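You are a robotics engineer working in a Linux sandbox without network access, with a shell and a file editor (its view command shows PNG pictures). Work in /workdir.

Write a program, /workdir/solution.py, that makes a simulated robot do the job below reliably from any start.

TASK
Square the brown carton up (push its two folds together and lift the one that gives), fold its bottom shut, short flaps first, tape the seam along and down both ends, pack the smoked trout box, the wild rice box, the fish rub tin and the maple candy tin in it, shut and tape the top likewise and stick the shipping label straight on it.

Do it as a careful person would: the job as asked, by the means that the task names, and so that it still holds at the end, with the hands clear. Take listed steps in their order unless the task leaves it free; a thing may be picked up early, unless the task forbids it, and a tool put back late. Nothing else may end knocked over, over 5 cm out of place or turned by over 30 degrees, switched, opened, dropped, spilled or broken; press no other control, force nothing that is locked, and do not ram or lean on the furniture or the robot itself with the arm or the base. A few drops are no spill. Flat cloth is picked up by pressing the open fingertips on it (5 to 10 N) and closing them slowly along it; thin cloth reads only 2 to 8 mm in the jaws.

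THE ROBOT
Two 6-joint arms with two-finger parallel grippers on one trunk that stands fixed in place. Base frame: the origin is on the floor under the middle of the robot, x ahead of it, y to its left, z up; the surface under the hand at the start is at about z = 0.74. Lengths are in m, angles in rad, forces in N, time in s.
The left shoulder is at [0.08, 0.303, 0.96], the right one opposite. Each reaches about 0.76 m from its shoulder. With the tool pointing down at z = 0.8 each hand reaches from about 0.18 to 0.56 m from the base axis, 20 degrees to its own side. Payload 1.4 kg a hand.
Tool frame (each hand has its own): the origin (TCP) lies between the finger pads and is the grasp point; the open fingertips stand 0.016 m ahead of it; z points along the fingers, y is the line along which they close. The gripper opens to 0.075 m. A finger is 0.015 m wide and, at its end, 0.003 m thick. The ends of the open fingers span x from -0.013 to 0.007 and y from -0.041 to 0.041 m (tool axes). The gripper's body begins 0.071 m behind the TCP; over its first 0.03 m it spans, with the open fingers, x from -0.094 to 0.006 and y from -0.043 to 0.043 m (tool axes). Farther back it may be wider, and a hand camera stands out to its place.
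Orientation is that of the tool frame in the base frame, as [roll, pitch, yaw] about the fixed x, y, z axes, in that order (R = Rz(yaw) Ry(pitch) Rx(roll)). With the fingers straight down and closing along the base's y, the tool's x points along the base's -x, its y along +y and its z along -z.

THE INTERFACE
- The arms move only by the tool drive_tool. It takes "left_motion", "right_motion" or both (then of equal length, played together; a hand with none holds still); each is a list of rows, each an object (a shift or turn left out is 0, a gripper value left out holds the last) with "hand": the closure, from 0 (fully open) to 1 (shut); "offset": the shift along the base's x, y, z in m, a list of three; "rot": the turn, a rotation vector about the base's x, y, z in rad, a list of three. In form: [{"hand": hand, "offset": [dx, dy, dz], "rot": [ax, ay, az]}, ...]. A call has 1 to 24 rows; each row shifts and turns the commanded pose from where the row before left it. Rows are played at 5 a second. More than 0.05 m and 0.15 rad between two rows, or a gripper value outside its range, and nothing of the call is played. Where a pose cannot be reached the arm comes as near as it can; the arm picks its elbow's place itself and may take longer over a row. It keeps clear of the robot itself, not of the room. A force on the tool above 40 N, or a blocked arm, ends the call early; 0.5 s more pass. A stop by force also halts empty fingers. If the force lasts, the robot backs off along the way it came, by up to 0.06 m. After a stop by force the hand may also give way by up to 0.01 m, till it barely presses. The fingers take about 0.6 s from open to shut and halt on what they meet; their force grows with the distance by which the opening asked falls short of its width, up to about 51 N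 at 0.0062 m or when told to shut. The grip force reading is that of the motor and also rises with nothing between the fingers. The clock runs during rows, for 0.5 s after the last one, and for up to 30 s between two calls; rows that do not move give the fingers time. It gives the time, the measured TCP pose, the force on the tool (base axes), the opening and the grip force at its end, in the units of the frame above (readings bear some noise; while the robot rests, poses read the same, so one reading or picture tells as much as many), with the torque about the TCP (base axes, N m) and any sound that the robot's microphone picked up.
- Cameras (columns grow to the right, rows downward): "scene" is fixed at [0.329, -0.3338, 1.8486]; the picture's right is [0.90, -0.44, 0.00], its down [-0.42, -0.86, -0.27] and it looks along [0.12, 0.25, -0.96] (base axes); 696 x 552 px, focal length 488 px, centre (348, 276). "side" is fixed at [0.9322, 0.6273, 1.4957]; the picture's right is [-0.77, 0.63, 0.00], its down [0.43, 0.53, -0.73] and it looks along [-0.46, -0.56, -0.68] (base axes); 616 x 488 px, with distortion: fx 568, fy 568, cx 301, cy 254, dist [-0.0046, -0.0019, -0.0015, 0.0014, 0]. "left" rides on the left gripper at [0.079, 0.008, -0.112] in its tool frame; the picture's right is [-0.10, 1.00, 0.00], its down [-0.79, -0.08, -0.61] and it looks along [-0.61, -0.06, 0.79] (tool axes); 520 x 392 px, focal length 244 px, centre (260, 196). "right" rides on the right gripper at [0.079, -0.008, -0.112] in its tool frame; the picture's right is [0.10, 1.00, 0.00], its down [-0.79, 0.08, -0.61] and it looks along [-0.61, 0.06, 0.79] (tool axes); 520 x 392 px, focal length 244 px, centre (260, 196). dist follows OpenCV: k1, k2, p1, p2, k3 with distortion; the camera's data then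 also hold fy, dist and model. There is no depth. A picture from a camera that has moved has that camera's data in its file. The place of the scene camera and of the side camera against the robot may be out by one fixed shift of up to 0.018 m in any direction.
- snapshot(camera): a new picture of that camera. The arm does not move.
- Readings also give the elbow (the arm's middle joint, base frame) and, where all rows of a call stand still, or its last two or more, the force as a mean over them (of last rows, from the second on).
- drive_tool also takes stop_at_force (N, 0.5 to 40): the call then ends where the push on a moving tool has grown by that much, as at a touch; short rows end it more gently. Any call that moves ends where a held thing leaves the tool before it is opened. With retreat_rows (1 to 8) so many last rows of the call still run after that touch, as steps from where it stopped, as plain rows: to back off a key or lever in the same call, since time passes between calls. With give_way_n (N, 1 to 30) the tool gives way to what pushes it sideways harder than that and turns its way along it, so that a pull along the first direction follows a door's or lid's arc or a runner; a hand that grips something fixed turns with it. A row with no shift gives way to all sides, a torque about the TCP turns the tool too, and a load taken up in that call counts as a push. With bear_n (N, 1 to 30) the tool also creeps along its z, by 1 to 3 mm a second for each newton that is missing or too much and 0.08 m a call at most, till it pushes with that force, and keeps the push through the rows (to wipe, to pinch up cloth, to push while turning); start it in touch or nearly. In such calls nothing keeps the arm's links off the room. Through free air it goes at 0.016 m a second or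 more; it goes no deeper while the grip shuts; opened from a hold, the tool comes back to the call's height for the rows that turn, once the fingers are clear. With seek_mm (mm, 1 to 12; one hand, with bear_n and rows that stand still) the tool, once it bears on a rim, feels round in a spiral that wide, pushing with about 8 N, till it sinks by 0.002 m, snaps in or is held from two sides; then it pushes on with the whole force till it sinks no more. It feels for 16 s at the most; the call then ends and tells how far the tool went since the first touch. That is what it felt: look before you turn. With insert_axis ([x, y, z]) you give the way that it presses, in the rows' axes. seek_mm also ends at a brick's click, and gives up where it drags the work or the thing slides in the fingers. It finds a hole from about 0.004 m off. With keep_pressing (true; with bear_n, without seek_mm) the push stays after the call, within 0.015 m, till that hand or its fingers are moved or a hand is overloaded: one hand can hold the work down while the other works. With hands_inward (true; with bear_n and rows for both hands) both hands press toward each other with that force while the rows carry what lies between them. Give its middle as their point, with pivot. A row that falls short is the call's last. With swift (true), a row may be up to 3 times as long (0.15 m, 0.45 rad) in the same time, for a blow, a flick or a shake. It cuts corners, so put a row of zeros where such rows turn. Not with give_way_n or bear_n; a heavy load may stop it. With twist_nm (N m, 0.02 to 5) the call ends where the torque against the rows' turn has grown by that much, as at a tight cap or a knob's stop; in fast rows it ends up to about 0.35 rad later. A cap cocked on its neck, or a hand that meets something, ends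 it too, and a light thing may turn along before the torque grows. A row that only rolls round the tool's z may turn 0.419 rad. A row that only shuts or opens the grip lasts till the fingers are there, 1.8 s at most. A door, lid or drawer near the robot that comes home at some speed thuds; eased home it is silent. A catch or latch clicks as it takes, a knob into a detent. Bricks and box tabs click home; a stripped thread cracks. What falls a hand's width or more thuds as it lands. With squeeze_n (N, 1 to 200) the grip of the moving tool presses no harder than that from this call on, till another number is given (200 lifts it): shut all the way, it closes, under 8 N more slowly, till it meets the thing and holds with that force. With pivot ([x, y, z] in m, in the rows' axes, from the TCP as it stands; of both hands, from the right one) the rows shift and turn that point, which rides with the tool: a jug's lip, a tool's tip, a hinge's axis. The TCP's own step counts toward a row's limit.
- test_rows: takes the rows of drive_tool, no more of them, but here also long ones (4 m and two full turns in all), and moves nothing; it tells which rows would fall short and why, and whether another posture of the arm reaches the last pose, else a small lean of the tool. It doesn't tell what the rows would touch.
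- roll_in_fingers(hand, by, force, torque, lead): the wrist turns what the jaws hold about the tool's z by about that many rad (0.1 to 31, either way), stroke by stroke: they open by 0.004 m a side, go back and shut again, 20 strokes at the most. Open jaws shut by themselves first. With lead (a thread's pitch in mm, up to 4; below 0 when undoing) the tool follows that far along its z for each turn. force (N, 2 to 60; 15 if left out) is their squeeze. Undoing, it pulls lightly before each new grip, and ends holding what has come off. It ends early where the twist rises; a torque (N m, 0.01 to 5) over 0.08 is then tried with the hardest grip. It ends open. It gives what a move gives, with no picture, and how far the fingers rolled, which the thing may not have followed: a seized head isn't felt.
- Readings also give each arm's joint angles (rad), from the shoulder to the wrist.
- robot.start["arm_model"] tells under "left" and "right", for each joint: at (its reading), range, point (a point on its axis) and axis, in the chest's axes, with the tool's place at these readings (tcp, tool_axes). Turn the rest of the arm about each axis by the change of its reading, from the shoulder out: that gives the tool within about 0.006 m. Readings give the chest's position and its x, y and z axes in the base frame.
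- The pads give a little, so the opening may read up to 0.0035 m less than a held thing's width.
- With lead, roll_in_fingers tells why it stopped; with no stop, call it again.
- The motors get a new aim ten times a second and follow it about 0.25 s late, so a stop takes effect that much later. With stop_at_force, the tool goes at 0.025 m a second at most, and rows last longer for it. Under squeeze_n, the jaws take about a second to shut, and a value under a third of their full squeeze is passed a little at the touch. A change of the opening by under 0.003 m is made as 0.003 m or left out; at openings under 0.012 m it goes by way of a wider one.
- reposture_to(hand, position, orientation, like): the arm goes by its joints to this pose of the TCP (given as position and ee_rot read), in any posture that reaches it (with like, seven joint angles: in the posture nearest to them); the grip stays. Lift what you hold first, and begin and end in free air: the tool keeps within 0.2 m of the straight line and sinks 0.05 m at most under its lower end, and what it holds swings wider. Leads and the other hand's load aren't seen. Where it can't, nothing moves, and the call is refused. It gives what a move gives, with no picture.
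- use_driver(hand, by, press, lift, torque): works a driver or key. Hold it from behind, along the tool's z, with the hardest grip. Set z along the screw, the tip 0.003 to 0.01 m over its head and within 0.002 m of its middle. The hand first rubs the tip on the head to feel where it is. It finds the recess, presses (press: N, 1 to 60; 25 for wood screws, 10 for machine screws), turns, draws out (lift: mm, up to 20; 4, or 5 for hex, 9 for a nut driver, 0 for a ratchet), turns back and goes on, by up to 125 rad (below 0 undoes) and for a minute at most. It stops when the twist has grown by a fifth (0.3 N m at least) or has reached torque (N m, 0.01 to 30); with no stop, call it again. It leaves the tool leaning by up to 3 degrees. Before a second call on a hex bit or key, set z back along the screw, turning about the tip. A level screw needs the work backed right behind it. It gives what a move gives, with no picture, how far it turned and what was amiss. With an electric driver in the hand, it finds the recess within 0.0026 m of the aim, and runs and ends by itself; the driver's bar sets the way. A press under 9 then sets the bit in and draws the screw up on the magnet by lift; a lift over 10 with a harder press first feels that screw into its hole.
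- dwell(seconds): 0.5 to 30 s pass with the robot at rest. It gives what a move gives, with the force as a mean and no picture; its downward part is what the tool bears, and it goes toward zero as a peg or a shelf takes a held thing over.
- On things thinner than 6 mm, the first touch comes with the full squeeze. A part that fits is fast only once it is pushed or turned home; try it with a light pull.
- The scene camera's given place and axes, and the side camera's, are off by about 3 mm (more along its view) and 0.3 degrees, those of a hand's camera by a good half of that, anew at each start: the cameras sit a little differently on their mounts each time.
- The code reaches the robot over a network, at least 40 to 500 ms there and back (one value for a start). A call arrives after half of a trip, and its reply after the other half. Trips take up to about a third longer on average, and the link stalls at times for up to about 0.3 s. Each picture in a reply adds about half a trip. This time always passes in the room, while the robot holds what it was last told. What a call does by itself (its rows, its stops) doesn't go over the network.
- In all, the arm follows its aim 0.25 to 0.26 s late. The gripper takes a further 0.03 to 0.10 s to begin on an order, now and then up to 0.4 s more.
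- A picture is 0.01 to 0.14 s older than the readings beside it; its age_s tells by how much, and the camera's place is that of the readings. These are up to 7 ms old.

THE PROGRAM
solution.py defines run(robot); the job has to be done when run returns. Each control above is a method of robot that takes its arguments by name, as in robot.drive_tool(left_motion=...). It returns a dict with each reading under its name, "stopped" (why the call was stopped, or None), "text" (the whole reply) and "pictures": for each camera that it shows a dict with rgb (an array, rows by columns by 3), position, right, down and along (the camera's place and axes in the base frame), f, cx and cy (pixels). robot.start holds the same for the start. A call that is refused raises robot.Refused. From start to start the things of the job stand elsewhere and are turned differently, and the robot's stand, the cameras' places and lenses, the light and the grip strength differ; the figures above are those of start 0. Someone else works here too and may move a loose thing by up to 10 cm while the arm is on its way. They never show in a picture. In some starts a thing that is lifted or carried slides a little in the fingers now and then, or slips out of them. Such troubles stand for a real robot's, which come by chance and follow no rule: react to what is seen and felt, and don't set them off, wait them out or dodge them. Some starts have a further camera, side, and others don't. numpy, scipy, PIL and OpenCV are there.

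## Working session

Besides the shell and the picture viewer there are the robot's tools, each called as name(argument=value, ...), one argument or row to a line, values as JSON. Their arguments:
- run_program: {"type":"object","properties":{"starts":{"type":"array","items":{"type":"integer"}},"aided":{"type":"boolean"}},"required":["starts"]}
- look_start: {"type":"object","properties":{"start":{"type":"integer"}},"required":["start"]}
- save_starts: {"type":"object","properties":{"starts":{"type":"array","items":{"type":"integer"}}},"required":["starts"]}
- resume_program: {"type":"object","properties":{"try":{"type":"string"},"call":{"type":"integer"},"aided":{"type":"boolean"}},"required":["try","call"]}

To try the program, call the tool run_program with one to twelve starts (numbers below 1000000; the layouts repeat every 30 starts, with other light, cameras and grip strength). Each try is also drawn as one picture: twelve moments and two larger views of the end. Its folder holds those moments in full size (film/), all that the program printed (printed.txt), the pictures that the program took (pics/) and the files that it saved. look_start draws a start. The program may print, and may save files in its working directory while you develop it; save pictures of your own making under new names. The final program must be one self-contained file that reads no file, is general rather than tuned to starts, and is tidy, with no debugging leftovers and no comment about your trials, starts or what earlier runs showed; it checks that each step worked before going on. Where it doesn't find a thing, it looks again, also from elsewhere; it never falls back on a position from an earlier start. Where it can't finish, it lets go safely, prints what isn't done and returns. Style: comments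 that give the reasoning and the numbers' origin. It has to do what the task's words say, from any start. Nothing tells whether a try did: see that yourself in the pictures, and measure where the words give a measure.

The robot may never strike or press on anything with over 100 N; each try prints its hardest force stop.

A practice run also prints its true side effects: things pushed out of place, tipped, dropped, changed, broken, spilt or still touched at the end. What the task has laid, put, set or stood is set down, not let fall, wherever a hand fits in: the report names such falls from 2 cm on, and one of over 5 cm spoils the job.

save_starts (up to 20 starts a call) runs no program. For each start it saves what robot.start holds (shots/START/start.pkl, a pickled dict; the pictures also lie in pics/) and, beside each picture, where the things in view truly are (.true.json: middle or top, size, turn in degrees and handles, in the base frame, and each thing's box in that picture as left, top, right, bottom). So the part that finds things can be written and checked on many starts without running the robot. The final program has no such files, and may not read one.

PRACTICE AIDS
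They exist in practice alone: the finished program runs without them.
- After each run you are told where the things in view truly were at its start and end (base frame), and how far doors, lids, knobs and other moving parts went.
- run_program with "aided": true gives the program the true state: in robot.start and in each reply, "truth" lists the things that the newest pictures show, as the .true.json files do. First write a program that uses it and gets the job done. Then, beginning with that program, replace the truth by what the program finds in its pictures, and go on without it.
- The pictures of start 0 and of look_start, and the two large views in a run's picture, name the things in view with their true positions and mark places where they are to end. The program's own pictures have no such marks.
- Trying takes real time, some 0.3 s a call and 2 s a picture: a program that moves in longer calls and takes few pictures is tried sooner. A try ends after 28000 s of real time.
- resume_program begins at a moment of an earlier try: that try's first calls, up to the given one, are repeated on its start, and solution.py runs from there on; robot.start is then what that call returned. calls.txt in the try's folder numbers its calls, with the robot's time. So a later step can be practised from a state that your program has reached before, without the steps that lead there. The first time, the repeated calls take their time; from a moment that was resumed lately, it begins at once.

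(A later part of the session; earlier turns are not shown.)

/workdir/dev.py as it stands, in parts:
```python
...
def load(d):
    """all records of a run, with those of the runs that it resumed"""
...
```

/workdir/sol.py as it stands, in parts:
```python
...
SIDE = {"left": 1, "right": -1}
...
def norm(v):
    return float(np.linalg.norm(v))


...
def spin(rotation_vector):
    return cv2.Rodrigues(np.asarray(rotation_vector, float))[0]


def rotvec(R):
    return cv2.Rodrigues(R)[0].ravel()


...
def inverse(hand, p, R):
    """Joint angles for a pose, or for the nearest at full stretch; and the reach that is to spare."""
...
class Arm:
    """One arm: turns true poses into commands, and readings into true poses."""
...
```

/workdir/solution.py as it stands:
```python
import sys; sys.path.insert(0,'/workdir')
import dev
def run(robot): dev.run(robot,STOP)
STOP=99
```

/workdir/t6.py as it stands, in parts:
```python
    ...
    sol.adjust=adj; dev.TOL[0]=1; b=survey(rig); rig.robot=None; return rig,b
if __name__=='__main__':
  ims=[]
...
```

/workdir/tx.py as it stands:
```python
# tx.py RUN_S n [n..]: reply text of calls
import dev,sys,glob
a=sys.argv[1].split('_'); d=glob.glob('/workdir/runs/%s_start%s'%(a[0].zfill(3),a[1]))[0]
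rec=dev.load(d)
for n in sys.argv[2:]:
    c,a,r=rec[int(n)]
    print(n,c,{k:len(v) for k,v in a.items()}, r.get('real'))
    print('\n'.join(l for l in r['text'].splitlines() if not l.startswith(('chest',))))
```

View /workdir/v/m.png

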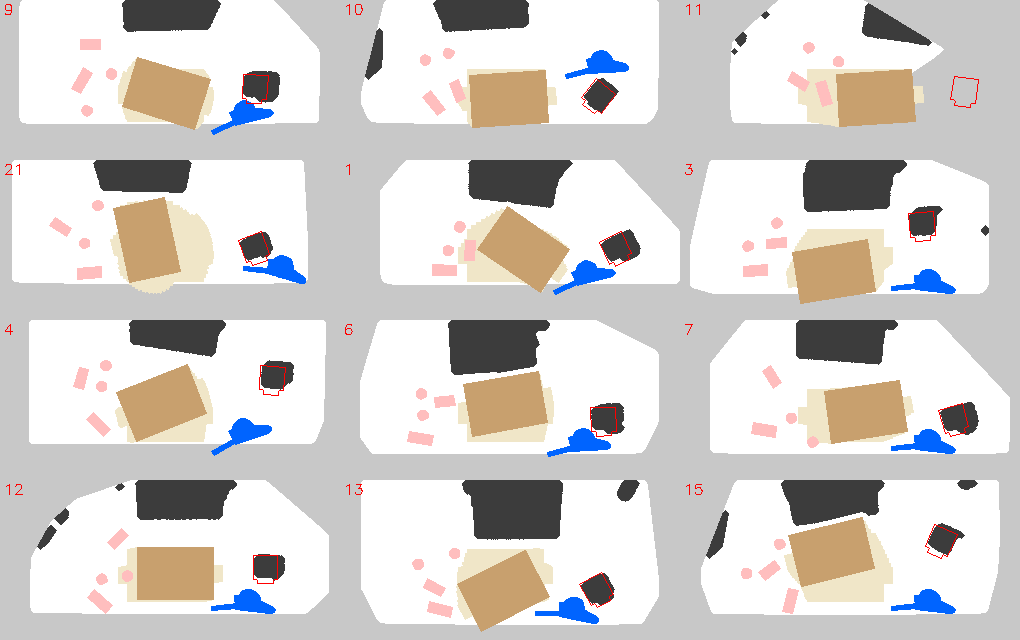

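```bash
cd /workdir && W=200 ./lg 095_21 60 95 | grep -v "take_good\|share\|still" | sed 's/c [0-9]*,[-0-9]*,[0-9]* h[-0-9.]* t[-0-9]* w[0-9]*//' | cut -c1-150
```

```text
64 reach:379 L[0,-1,7 r0 w74.8] 
69 set_down:1187 L[-2,0,-1 r0 w49.8] G 347,-434,769 y-94 t0 
71 set_down:1189 L[0,1,1 r0 w49.8] 
72 set_down:1190 L[-2,1,-2 r1 w49.8] 
73 set_down:1190 L[-2,1,-2 r1 w74.8] 
74 set_down:1191 L[0,0,-2 r1 w74.8] 
75 look_at_goods:1215 L[-2,0,-2 r1 w74.8] | 334,402,754 y-85 t0 | 464,362,758 y180 t0 | 673,361,759 y-155 t0 | 483,432,759 y100 t0 
76 = spot_good 332,400 h94.5 smoke T 334,402,754 y-85 t0
76 = spot_good 463,360 h0.4 wild T 464,362,758 y180 t0
76 = spot_good 670,357 h8.6 fish T 673,361,759 y-155 t0
76 = spot_good 358,-583 h6.0 maple T 483,432,759 y100 t0
81 reach:379 L[1,0,2 r0 w74.8] 
85 set_down:1187 L[1,1,2 r0 w51.8] G 347,-434,769 y-94 t0 
87 set_down:1189 L[1,2,1 r1 w51.8] 
88 set_down:1190 L[1,1,1 r1 w51.8] 
89 set_down:1190 L[1,2,1 r1 w75.0] 
90 set_down:1191 L[0,0,-2 r0 w75.0] 
91 look_at_goods:1215 L[0,0,-2 r0 w75.0] | 334,402,754 y-85 t0 | 464,362,758 y180 t0 | 436,461,759 y-155 t0 | 483,432,759 y100 t0 
92 = spot_good 333,399 h94.1 smoke T 334,402,754 y-85 t0
92 = spot_good 463,360 h0.4 wild T 464,362,758 y180 t0
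92 = spot_good 436,457 h0.0 fish T 436,461,759 y-155 t0
92 = spot_good 358,-583 h4.1 maple T 483,432,759 y100 t0
== 92 FAILED the maple candy tin is out of reach @clear_table:1269 set_goods_aside:1260
```

```bash
cd /workdir && W=150 ./lg 095_12 222 240; W=150 ./lg 095_15 462 490;  ./py tx.py 095_12 234 235 | grep -v "^left\|^chest\|elbow" | cut -c1-250
```

```text
223 hold_seam:1677 L[-1,1,9 r1 w54.2] D97 B[90 95 90 90] 
== 5 tape its bottom (call 223, 463 s)
224 = fit_carton (441,-104 h-3.2 () 0.596) T B[90 95 90 90]
225 = spot_gun 258,-273 h-84.8 T -
227 take_gun:1157 R[-2,1,-3 r1 w54.6] B[90 95 90 90] G 261,-269,769 y-86 t0 
230 = share still_there 0.068
230 = still_there True 
231 reach:379 R[0,1,-3 r0 w54.6] B[90 95 90 90] 
233 take_gun:1160 R[1,-2,3 r1 w21.7] B[90 95 90 90] G 261,-269,769 y-85 t0 
234 take_gun:1164 R[-5,-1,-2 r1 w21.7] B[90 95 90 90] G 252,-270,904 y-85 t1 
235 use_gun:1809 R[0,0,0 r0 w21.7] c 441,-110,871 h-3.6 t90 w92 B[90 95 83 83] G 419,-333,1070 y-174 t84 
== 235 FAILED an arm stopped (stopped in row 24 (right hand): the arm was blocked; the commanded pose is now the measured one) @tape_bottom:1875 tape_
462 = spot_gun None T -
463 find:898 R[-1,-1,1 r1 w74.9] 
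464 = spot_gun None right T -
465 find:898 R[-3,-2,0 r0 w74.9] 
466 = spot_gun None right T -
467 find:898 R[-1,0,-2 r0 w74.9] 
468 = spot_gun None right T -
469 find:898 R[-2,-1,-2 r1 w74.9] 
470 = spot_gun None right T -
471 find:898 R[-3,-2,-2 r0 w74.9] 
472 = spot_gun 514,-797 h51.0 right T -
473 find:900 R[-3,-1,0 r0 w74.9] 
474 = spot_gun None T -
475 find:898 R[2,3,1 r1 w74.9] 
476 = spot_gun 494,-782 h39.8 right T -
477 find:900 R[-1,1,-1 r1 w74.9] 
479 take_gun:1157 R[0,-2,5 r1 w54.7] T[90 95 90 90] G 554,-784,743 y88 t90 
482 = share still_there 0.050
482 = still_there True 
483 reach:379 R[-72,81,-5 r0 w54.7] T[90 95 90 90] 
484 take_gun:1168 R[2,-3,-2 r4 w54.7] T[90 95 90 90] G - 
485 take_gun:1150 R[0,0,0 r0 w54.7] T[90 95 85 84] G - 
== 485 FAILED an arm stopped (stopped in row 24 (right hand): the arm was blocked; the commanded pose is now the measured one) @tape_top:1883 tape_sea
234 drive_tool {'right_motion': 7} 234
time: 481.5
right_position: [0.2583, -0.3281, 0.9087]
right_ee_rot: [-3.06, 0.012, -1.489]
right_contact_force: [0.1, -0.5, -6.9]
right_wrist_torque: [0.29, -0.02, 0.03]
right_grip_width: 0.0217
right_grasp_force: 57.2
right_joint angles: [0.07, -0.346, 0.0, 2.396, 1.011, 1.557, -1.581]
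right joints allow a turn about the tool's z of: [4.014, -0.349]
235 drive_tool {'right_motion': 24} 235
time: 487.7
right_position: [0.4008, -0.3324, 1.0364]
right_ee_rot: [-2.599, 1.532, -2.625]
right_contact_force: [-0.3, 0.1, -1.8]
right_wrist_torque: [0.04, -0.11, 0.0]
right_grip_width: 0.0217
right_grasp_force: 57.0
right_joint angles: [-0.152, -0.616, 0.0, 2.78, -0.559, 1.445, -0.024]
right joints allow a turn about the tool's z of: [1.92, -1.92]
stops so far: 1
stopped in row 24 (right hand): the arm was blocked; the commanded pose is now the measured one
```

```bash
cd /workdir && cat > t7.py <<'E'
import dev,sys,pickle
from sol import *
np.set_printoptions(precision=3,suppress=True,linewidth=200)
d=sys.argv[1]; rec=dev.load(d); n=int(sys.argv[2])
r0=rec[max(k for k in rec if k<n and 'left_position' in rec[k][2])][2]; a=Arm('right',r0); p,R=a.read_pose
print(rec[0][2]['arm_model']['right'] if len(sys.argv)>3 else '')
for row in rec[n][1]['right_motion']:
    p=p+row['offset']; R=spin(row['rot'])@R; q,sp=inverse('right',p,R); print(p,q,'%.3f'%sp)
b=Arm('right',rec[n][2]); print('read',b.read_pose[0],b.read_q, rec[n][2]['left_position'],r0['left_position'])
E
./py t7.py runs/095_start12 235 | tail -14; grep -c "D9[5-9]\|D10" runs/095_*/log.txt; grep -h "hold_seam.*D[0-9]" runs/095_*/log.txt runs/089_*/log.txt| sed 's/.*\(L\[.*\] D[0-9]*\).*/\1/' | tr '\n' ';'
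```

```text
[ 0.355 -0.355  1.054] [-0.386 -0.767  0.939  0.256  0.601 -1.164] 0.296
[ 0.361 -0.357  1.067] [-0.39  -0.788  0.975  0.13   0.595 -1.066] 0.304
[ 0.366 -0.357  1.079] [-0.378 -0.803  1.014 -0.006  0.575 -0.964] 0.313
[ 0.371 -0.358  1.091] [-0.368 -0.808  1.053 -0.149  0.548 -0.863] 0.323
[ 0.378 -0.359  1.096] [-0.351 -0.784  1.091 -0.298  0.504 -0.766] 0.332
[ 0.383 -0.36   1.107] [-0.328 -0.766  1.124 -0.447  0.447 -0.676] 0.340
[ 0.388 -0.361  1.118] [-0.3   -0.735  1.153 -0.596  0.378 -0.595] 0.347
[ 0.393 -0.362  1.127] [-0.268 -0.69   1.175 -0.746  0.3   -0.524] 0.352
[ 0.394 -0.355  1.121] [-0.246 -0.683  1.194 -0.777  0.277 -0.424] 0.357
[ 0.395 -0.348  1.115] [-0.225 -0.673  1.214 -0.811  0.254 -0.324] 0.362
[ 0.396 -0.34   1.109] [-0.203 -0.66   1.235 -0.848  0.23  -0.224] 0.367
[ 0.397 -0.333  1.103] [-0.181 -0.644  1.256 -0.89   0.206 -0.125] 0.372
[ 0.398 -0.325  1.097] [-0.159 -0.624  1.278 -0.935  0.182 -0.025] 0.378
read [ 0.401 -0.332  1.036] [-0.153 -0.616  1.209 -0.56   0.127 -0.024] [0.447, -0.0312, 0.9439] [0.4447, -0.0251, 0.9343]
runs/095_start1/log.txt:7
runs/095_start10/log.txt:11
runs/095_start11/log.txt:0
runs/095_start12/log.txt:1
runs/095_start13/log.txt:6
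runs/095_start15/log.txt:15
runs/095_start21/log.txt:0
runs/095_start3/log.txt:3
runs/095_start4/log.txt:0
runs/095_start6/log.txt:3
runs/095_start7/log.txt:0
runs/095_start9/log.txt:0
L[-5,1,8 r1 w54.7] D94;L[-3,-1,8 r1 w54.2] D95;L[-5,2,7 r0 w54.3] D95;L[-4,1,8 r1 w54.5] D94;L[-1,1,9 r1 w54.2] D97;L[-1,1,8 r1 w55.0] D95;L[-5,-3,8 r1 w54.2] D94;L[-11,9,8 r3 w54.1] D88;L[-11,8,8 r3 w54.4] D87;L[-2,1,9 r1 w54.7] D96;L[-1,-1,9 r1 w54.7] D98;L[-11,6,13 r0 w54.3] D96;L[-4,0,8 r1 w54.6] D93;L[-3,-2,9 r1 w55.0] D93;L[-6,-1,8 r1 w54.5] D95;L[-2,0,9 r1 w54.5] D94;L[-2,0,6 r1 w54.2] D89;L[-7,14,6 r3 w54.5] D83;L[-6,12,5 r3 w54.7] D84;L[-3,1,8 r0 w53.9] D97;L[1,3,9 r1 w54.2] D96;L[-4,2,7 r1 w54.0] D94;L[-6,2,8 r1 w54.0] D94;L[-4,2,9 r0 w54.5] D96;L[-3,-2,9 r1 w54.1] D96;L[-3,1,9 r1 w55.1] D97;L[-2,-1,9 r1 w54.3] D96;L[-4,3,7 r1 w54.4] D93;L[-2,0,7 r1 w54.4] D94;L[-2,2,10 r1 w54.4] D97;L[0,0,10 r1 w54.2] D99;L[-5,-1,9 r1 w54.6] D96;L[-5,3,8 r1 w55.1] D95;L[-3,1,9 r1 w54.7] D96;L[-1,2,10 r1 w54.6] D97;L[-3,2,8 r1 w54.1] D93;L[-2,-3,9 r0 w55.0] D94;L[-2,1,9 r1 w54.5] D98;
```

```bash
cd /workdir && W=150 ./lg 095_15 438 462 | grep -v "press_over\|_flap"
```

```text
438 = fit_carton (451,-112 h4.6 (1.88 52.9 95 95 -2) 0.779) T T[100 95 52 3]
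455 see_while_held:1575 R[-1,0,-1 r0] 
456 = fit_carton (449,-112 h3.1 (53.8 52.4 95 95 -1.75) 0.711) T c 449,-110,792 h3.6 t90 w92 T[89 95 52 51]
457 hold_seam:1675 L[1,0,3 r1 w55.5] T[89 95 52 51] 
460 hold_seam:1677 L[-1,-1,9 r1 w54.7] D98 T[90 95 90 90] 
== 9 tape its top (call 460, 1000 s)
461 = fit_carton (448,-112 h3.5 () 0.587) T T[90 95 90 90]
462 = spot_gun None T -
```

```bash
cd /workdir && W=150 ./lg 095_15 255 300 | grep -v "press_over\|_flap"; ./py tx.py 095_15 485 | grep -v "^chest\|elbow" | cut -c1-250;  ./py t7.py runs/095_start15 485 | tail -3
```

```text
255 lay_tape:1795 R[1,-4,4 r1 w22.0] c 442,-112,871 h-1.3 t90 w92 B[90 94 90 90] G 444,255,912 y-91 t91 
257 lay_tape:1797 L[-2,0,-2 r1] G 443,255,913 y-91 t91 
258 lay_tape:1800 R[1,-1,-6 r1 w22.0] G 435,218,1005 y-89 t91 
259 lay_tape:1800 R[0,-1,-4 r0 w22.0] B[90 94 90 90] G 433,151,1076 y-88 t92 
260 lay_tape:1800 R[-1,-2,2 r1 w22.0] B[90 94 90 90] G 434,187,1084 y-87 t92 
261 lay_tape:1800 R[0,-1,5 r2 w22.0] B[90 94 90 90] G 436,238,1088 y-87 t92 heard: snap
263 use_gun:1819 R[4,-2,11 r3] B[90 94 90 90] G - heard: thud
264 use_gun:1823 R[4,-1,-30 r6] 
265 use_gun:1823 R[4,-1,-31 r6 w54.7] 
267 tape_seam:1864 L[0,0,-1 r0] R[2,2,-35 r7 w54.7] G 554,-784,743 y88 t90 
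268 = fit_carton (443,-115 h-0.8 () 0.941) T 
269 = contrast 46 43 40 36 30 26 21 16 12 8 7 13 20
271 is_taped:1844 L[-2,1,2 r0 w74.5] R[3,0,2 r1 w74.9] c 444,-112,871 h-1.3 t90 w92 B[90 94 90 90] 
272 = contrast 28 46 41 43
273 = contrast 35 33 34 38
274 is_taped:1848 L[1,-1,-1 r0 w74.5] R[0,-1,-5 r1 w74.9] c 444,-112,871 h-1.3 t-1 w92 B[90 94 90 90] 
274 = is_taped True 
== 6 turn it upright (call 274, 611 s)
276 turn_over:1905 L[0,0,0 r0 w74.5] R[1,-4,-2 r0 w74.9] 
277 = fit_carton (443,-115 h-0.8 () 0.942) T 
279 turn_over:1908 L[-1,2,1 r0 w44.5] R[0,-1,1 r0] c 444,-112,871 h-1.3 t-1 w92 B[90 94 90 90] 
280 turn_over:1909 L[0,0,2 r0 w44.5] R[1,-1,1 r0] 
283 = share still_there 0.001
283 = still_there True 
284 turn_over:1916 L[4,1,3 r1 w44.8] R[-1,0,-3 r1] c 444,-114,872 h-2.6 t-1 w92 B[90 94 90 90] 
285 turn_over:1917 L[-1,1,-9 r2 w44.5] R[-1,0,-4 r1] c 438,-114,904 h-3.6 t-1 w92 B[90 94 90 90] 
286 turn_over:1920 L[-4,0,-11 r3 w44.5] R[0,-2,-5 r1] c 435,-99,903 h-1.0 t-1 w92 B[90 94 90 90] 
287 turn_over:1920 L[-3,-1,-8 r2 w44.5] R[0,-2,-5 r1] c 436,-82,900 h2.3 t-1 w92 B[90 93 90 90] 
288 turn_over:1920 L[0,-1,-3 r1 w44.5] R[0,-2,-6 r1] c 429,-66,895 h3.1 t-1 w92 B[90 92 90 90] 
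289 turn_over:1920 L[-1,-1,-3 r0 w44.8] R[-2,-2,-4 r1] c 418,-50,893 h5.4 t-1 w92 
290 turn_over:1922 L[-1,0,-2 r1 w44.8] R[1,-2,-2 r0] c 420,-49,812 h6.4 t-1 w92 
291 turn_over:1923 L[0,-1,3 r0 w44.8] R[1,-1,0 r1] c 419,-50,797 h5.6 t-1 w92 
292 turn_over:1924 L[-1,-1,-2 r1 w44.5] R[1,-1,1 r0] c 418,-50,792 h6.4 t-1 w92 
293 turn_over:1925 L[-1,2,-2 r0 w44.5] R[0,-3,-3 r0] 
== 7 pack the goods (call 293, 658 s)
296 = fit_carton (417,-50 h6.4 (-0.312 0.625 -1.88 0.625 -2) 0.932) T 
485 drive_tool {'right_motion': 24} 485
time: 1049.9
left_position: [0.4423, -0.0386, 0.8652]
left_ee_rot: [-3.068, 0.712, 1.705]
left_contact_force: [-0.6, 0.6, 2.5]
left_wrist_torque: [-0.01, -0.07, -0.04]
left_grip_width: 0.0555
left_grasp_force: 1.2
left_joint angles: [0.6, 0.705, 0.0, 1.41, 0.559, 1.011, -0.726]
right_position: [0.2619, -0.7831, 0.9645]
right_ee_rot: [-3.133, 0.393, 2.11]
right_contact_force: [-0.5, 0.8, -0.3]
right_wrist_torque: [0.0, 0.04, -0.01]
right_grip_width: 0.0547
right_grasp_force: 0.0
right_joint angles: [-1.178, 1.178, 0.0, 0.035, 1.538, 1.522, -0.136]
right joints allow a turn about the tool's z of: [0.175, 0.0]
stops so far: 1
stopped in row 24 (right hand): the arm was blocked; the commanded pose is now the measured one
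[ 0.197 -0.634  0.982] [-1.217  0.371 -0.21   1.257  0.13  -0.203] 0.077
[ 0.187 -0.625  0.985] [-1.234  0.342 -0.179  1.277  0.115 -0.148] 0.081
read [ 0.262 -0.783  0.965] [-1.179  0.981 -1.134  1.333  0.048 -0.136] [0.4423, -0.0386, 0.8652] [0.4413, -0.033, 0.8564]
```

```bash
cd /workdir && ./py tx.py 095_15 262 263 | grep -v "^left\|^chest\|elbow" | cut -c1-330; ./py t7.py runs/095_start15 262 | tail -25 | cut -c1-80;  ./py t7.py runs/095_start15 263 | cut -c1-80
```

```text
262 drive_tool {'right_motion': 21} 262
time: 586.4
right_position: [0.425, -0.3778, 1.1213]
right_ee_rot: [-1.222, 0.998, -1.288]
right_contact_force: [-0.4, -0.1, -0.3]
right_wrist_torque: [0.09, 0.08, 0.04]
right_grip_width: 0.0
right_grasp_force: 40.3
right_joint angles: [-0.264, -0.52, 0.0, 2.635, -0.737, 1.325, -0.497]
right joints allow a turn about the tool's z of: [2.443, -1.396]
heard: thud
stopped in row 21 (right hand): the held thing left the tool; the commanded pose is now the measured one
263 drive_tool {'left_motion': 1, 'right_motion': 1} 263
time: 587.5
right_position: [0.4284, -0.3776, 1.1015]
right_ee_rot: [-1.337, 1.035, -1.384]
right_contact_force: [0.0, -0.8, -0.7]
right_wrist_torque: [0.0, -0.06, 0.0]
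right_grip_width: 0.0
right_grasp_force: 39.8
right_joint angles: [-0.26, -0.499, 0.0, 2.637, -0.689, 1.326, -0.494]
right joints allow a turn about the tool's z of: [2.443, -1.396]

[0.431 0.175 1.08 ] [ 1.182  0.821 -0.437 -0.507 -1.201 -0.519] 0.048
[0.43  0.148 1.1  ] [ 1.162  0.683 -0.281 -0.53  -1.18  -0.477] 0.067
[0.43  0.122 1.11 ] [ 1.14   0.57  -0.134 -0.568 -1.158 -0.443] 0.087
[0.429 0.095 1.12 ] [ 1.116  0.464 -0.008 -0.591 -1.133 -0.409] 0.107
[0.429 0.069 1.13 ] [ 1.089  0.361  0.102 -0.603 -1.106 -0.374] 0.124
[0.428 0.042 1.138] [ 1.059  0.261  0.197 -0.587 -1.075 -0.341] 0.141
[0.427 0.016 1.148] [ 1.025  0.163  0.279 -0.576 -1.041 -0.306] 0.156
[ 0.427 -0.012  1.152] [ 0.984  0.069  0.384 -0.608 -0.999 -0.285] 0.176
[ 0.427 -0.041  1.153] [ 0.937 -0.024  0.478 -0.609 -0.951 -0.265] 0.195
[ 0.426 -0.07   1.154] [ 0.882 -0.115  0.56  -0.596 -0.897 -0.244] 0.212
[ 0.426 -0.099  1.157] [ 0.819 -0.206  0.633 -0.585 -0.833 -0.224] 0.227
[ 0.425 -0.13   1.157] [ 0.742 -0.294  0.709 -0.579 -0.757 -0.225] 0.244
[ 0.425 -0.16   1.158] [ 0.653 -0.379  0.774 -0.567 -0.667 -0.227] 0.258
[ 0.424 -0.191  1.159] [ 0.549 -0.457  0.828 -0.55  -0.563 -0.229] 0.270
[ 0.423 -0.222  1.161] [ 0.429 -0.524  0.871 -0.533 -0.444 -0.231] 0.280
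[ 0.422 -0.253  1.162] [ 0.295 -0.578  0.902 -0.519 -0.309 -0.234] 0.287
[ 0.422 -0.283  1.163] [ 0.148 -0.612  0.923 -0.512 -0.163 -0.236] 0.292
[ 0.421 -0.314  1.164] [-0.005 -0.624  0.933 -0.514 -0.009 -0.238] 0.294
[ 0.426 -0.335  1.145] [-0.089 -0.583  0.995 -0.615  0.073 -0.344] 0.309
[ 0.426 -0.356  1.129] [-0.172 -0.545  1.053 -0.712  0.155 -0.437] 0.323
[ 0.427 -0.377  1.112] [-0.254 -0.486  1.104 -0.823  0.236 -0.529] 0.335
read [ 0.425 -0.378  1.121] [-0.264 -0.521  1.066 -0.737  0.246 -0.498] [0.4359,

[ 0.428 -0.378  1.096] [-0.258 -0.497  1.07  -0.675  0.237 -0.491] 0.327
read [ 0.428 -0.378  1.101] [-0.26  -0.498  1.066 -0.69   0.243 -0.494] [0.4365,
```

```bash
cd /workdir && cat > t8.py <<'E'
# command against reading, for every call
import dev,sys,glob
from sol import *
np.set_printoptions(precision=3,suppress=True,linewidth=200)
def leads(d):
    rec=dev.load(d); cmd={h:Arm(h,rec[0][2]).read_pose for h in SIDE}; out=[]
    for n in sorted(rec):
        c,a,r=rec[n]
        if c!='drive_tool': continue
        for h in SIDE:
            for row in a.get(h+'_motion',[]): cmd[h]=(cmd[h][0]+row['offset'],spin(row['rot'])@cmd[h][1])
        A={h:Arm(h,r) for h in SIDE}
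        out.append((n,max(len(v) for v in a.values()),r['stopped'],{h:(norm(cmd[h][0]-A[h].read_pose[0]),norm(rotvec(cmd[h][1]@A[h].read_pose[1].T)),h+'_motion' in a,cmd[h][0]-A[h].read_pose[0]) for h in SIDE}))
        if r['stopped'] or 'out of reach' in r['text']: cmd={h:A[h].read_pose for h in SIDE}; out.append(None)
    return out
if __name__=='__main__':
  for d in sys.argv[1:]:
    o=leads('runs/'+d)
    for i,x in enumerate(o):
        if x and x[2] and 'blocked' in x[2]:
            for y in o[max(0,i-2):i+1]:
                if y: print(d,y[0],y[1],(y[2] or '')[:32],{h[0]:'%.3f %.2f %d %s'%v for h,v in y[3].items()})
    first=o[:o.index(None)] if None in o else o
    print(d,'max before first stop',{h:max(('%.3f'%x[3][h][0],x[0]) for x in first if not x[2]) for h in SIDE},{h:max(('%.2f'%x[3][h][1],x[0]) for x in first if not x[2]) for h in SIDE})
E
./py t8.py 095_start12 089_start23 095_start10 095_start4 095_start6 095_start7 095_start13 095_start15
```

```text
095_start12 233 1  {'l': '0.084 0.26 0 [-0.027  0.035 -0.072]', 'r': '0.003 0.01 1 [0.002 0.002 0.   ]'}
095_start12 234 7  {'l': '0.084 0.26 0 [-0.027  0.035 -0.072]', 'r': '0.015 0.07 1 [ 0.007 -0.005  0.012]'}
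095_start12 235 24 stopped in row 24 (right hand):  {'l': '0.096 0.31 0 [-0.029  0.041 -0.082]', 'r': '0.072 0.27 1 [0.004 0.002 0.072]'}
095_start12 max before first stop {'left': ('0.085', 223), 'right': ('0.077', 208)} {'left': ('0.33', 116), 'right': ('0.31', 191)}
089_start23 233 4  {'l': '0.083 0.26 0 [-0.023  0.035 -0.071]', 'r': '0.064 0.29 1 [-0.003  0.038  0.051]'}
089_start23 234 3  {'l': '0.083 0.26 0 [-0.023  0.035 -0.071]', 'r': '0.072 0.30 1 [-0.005  0.036  0.062]'}
089_start23 235 2 stopped in row 2 (right hand): t {'l': '0.094 0.30 0 [-0.024  0.042 -0.081]', 'r': '0.103 0.41 1 [-0.004  0.043  0.094]'}
089_start23 max before first stop {'left': ('0.080', 112), 'right': ('0.072', 112)} {'left': ('0.32', 112), 'right': ('0.29', 112)}
095_start10 max before first stop {'left': ('0.091', 280), 'right': ('0.079', 213)} {'left': ('0.32', 126), 'right': ('0.33', 255)}
095_start4 max before first stop {'left': ('0.092', 282), 'right': ('0.077', 123)} {'left': ('0.33', 123), 'right': ('0.33', 257)}
095_start6 max before first stop {'left': ('0.079', 118), 'right': ('0.079', 118)} {'left': ('0.32', 118), 'right': ('0.30', 118)}
095_start7 max before first stop {'left': ('0.077', 133), 'right': ('0.080', 133)} {'left': ('0.33', 133), 'right': ('0.31', 133)}
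095_start13 max before first stop {'left': ('0.008', 9), 'right': ('0.157', 60)} {'left': ('0.03', 9), 'right': ('0.48', 60)}
095_start15 483 6  {'l': '0.085 0.24 0 [-0.033  0.038 -0.069]', 'r': '0.007 0.01 1 [-0.001  0.003 -0.006]'}
095_start15 484 7  {'l': '0.085 0.24 0 [-0.033  0.038 -0.069]', 'r': '0.007 0.08 1 [-0.004  0.002  0.006]'}
095_start15 485 24 stopped in row 24 (right hand):  {'l': '0.095 0.27 0 [-0.034  0.044 -0.078]', 'r': '0.181 0.24 1 [-0.078  0.161  0.026]'}
095_start15 max before first stop {'left': ('0.077', 99), 'right': ('0.072', 99)} {'left': ('0.31', 99), 'right': ('0.27', 99)}
```

```bash
cd /workdir && ls && wc -l parts/*
```

```text
__pycache__
ba.py
ba2.py
ba3.py
ba4.py
ba5.py
calfit.py
cam.py
cap.py
cl.py
core.py
crop.py
dev.py
devsol.py
dry.py
dv.py
e1.py
e2.py
e3.py
ed.py
fl.py
fm.py
gn.py
hue.py
l
l.txt
lab1.py
lab2.py
last
ld.py
ld2.py
lead.py
lg
lib.py
ll
mk
mont.py
moved.py
notes.py
old
parts
pic.py
pics
pk.py
pk2.py
pth.py
py
r.txt
resume
rp.py
runs
shots
sol.py
solution.py
st
st.py
start0
t1.py
t2.py
t3.py
t4.py
t5.py
t6.py
t7.py
t8.py
tp.py
truth0.pkl
tst.py
tv.py
tv2.py
tx.py
v
views.py
vis.py
vs.py
wf.py
    15 parts/00_head.py
   140 parts/10_geometry.py
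   288 parts/20_motion.py
   154 parts/30_calibration.py
   238 parts/40_vision.py
    84 parts/45_carton_vision.py
   214 parts/50_room.py
   185 parts/60_clear.py
   125 parts/70_erect.py
   251 parts/75_flaps.py
   191 parts/80_tape.py
   103 parts/85_pack.py
   114 parts/88_label.py
    37 parts/90_run.py
  2139 total
```

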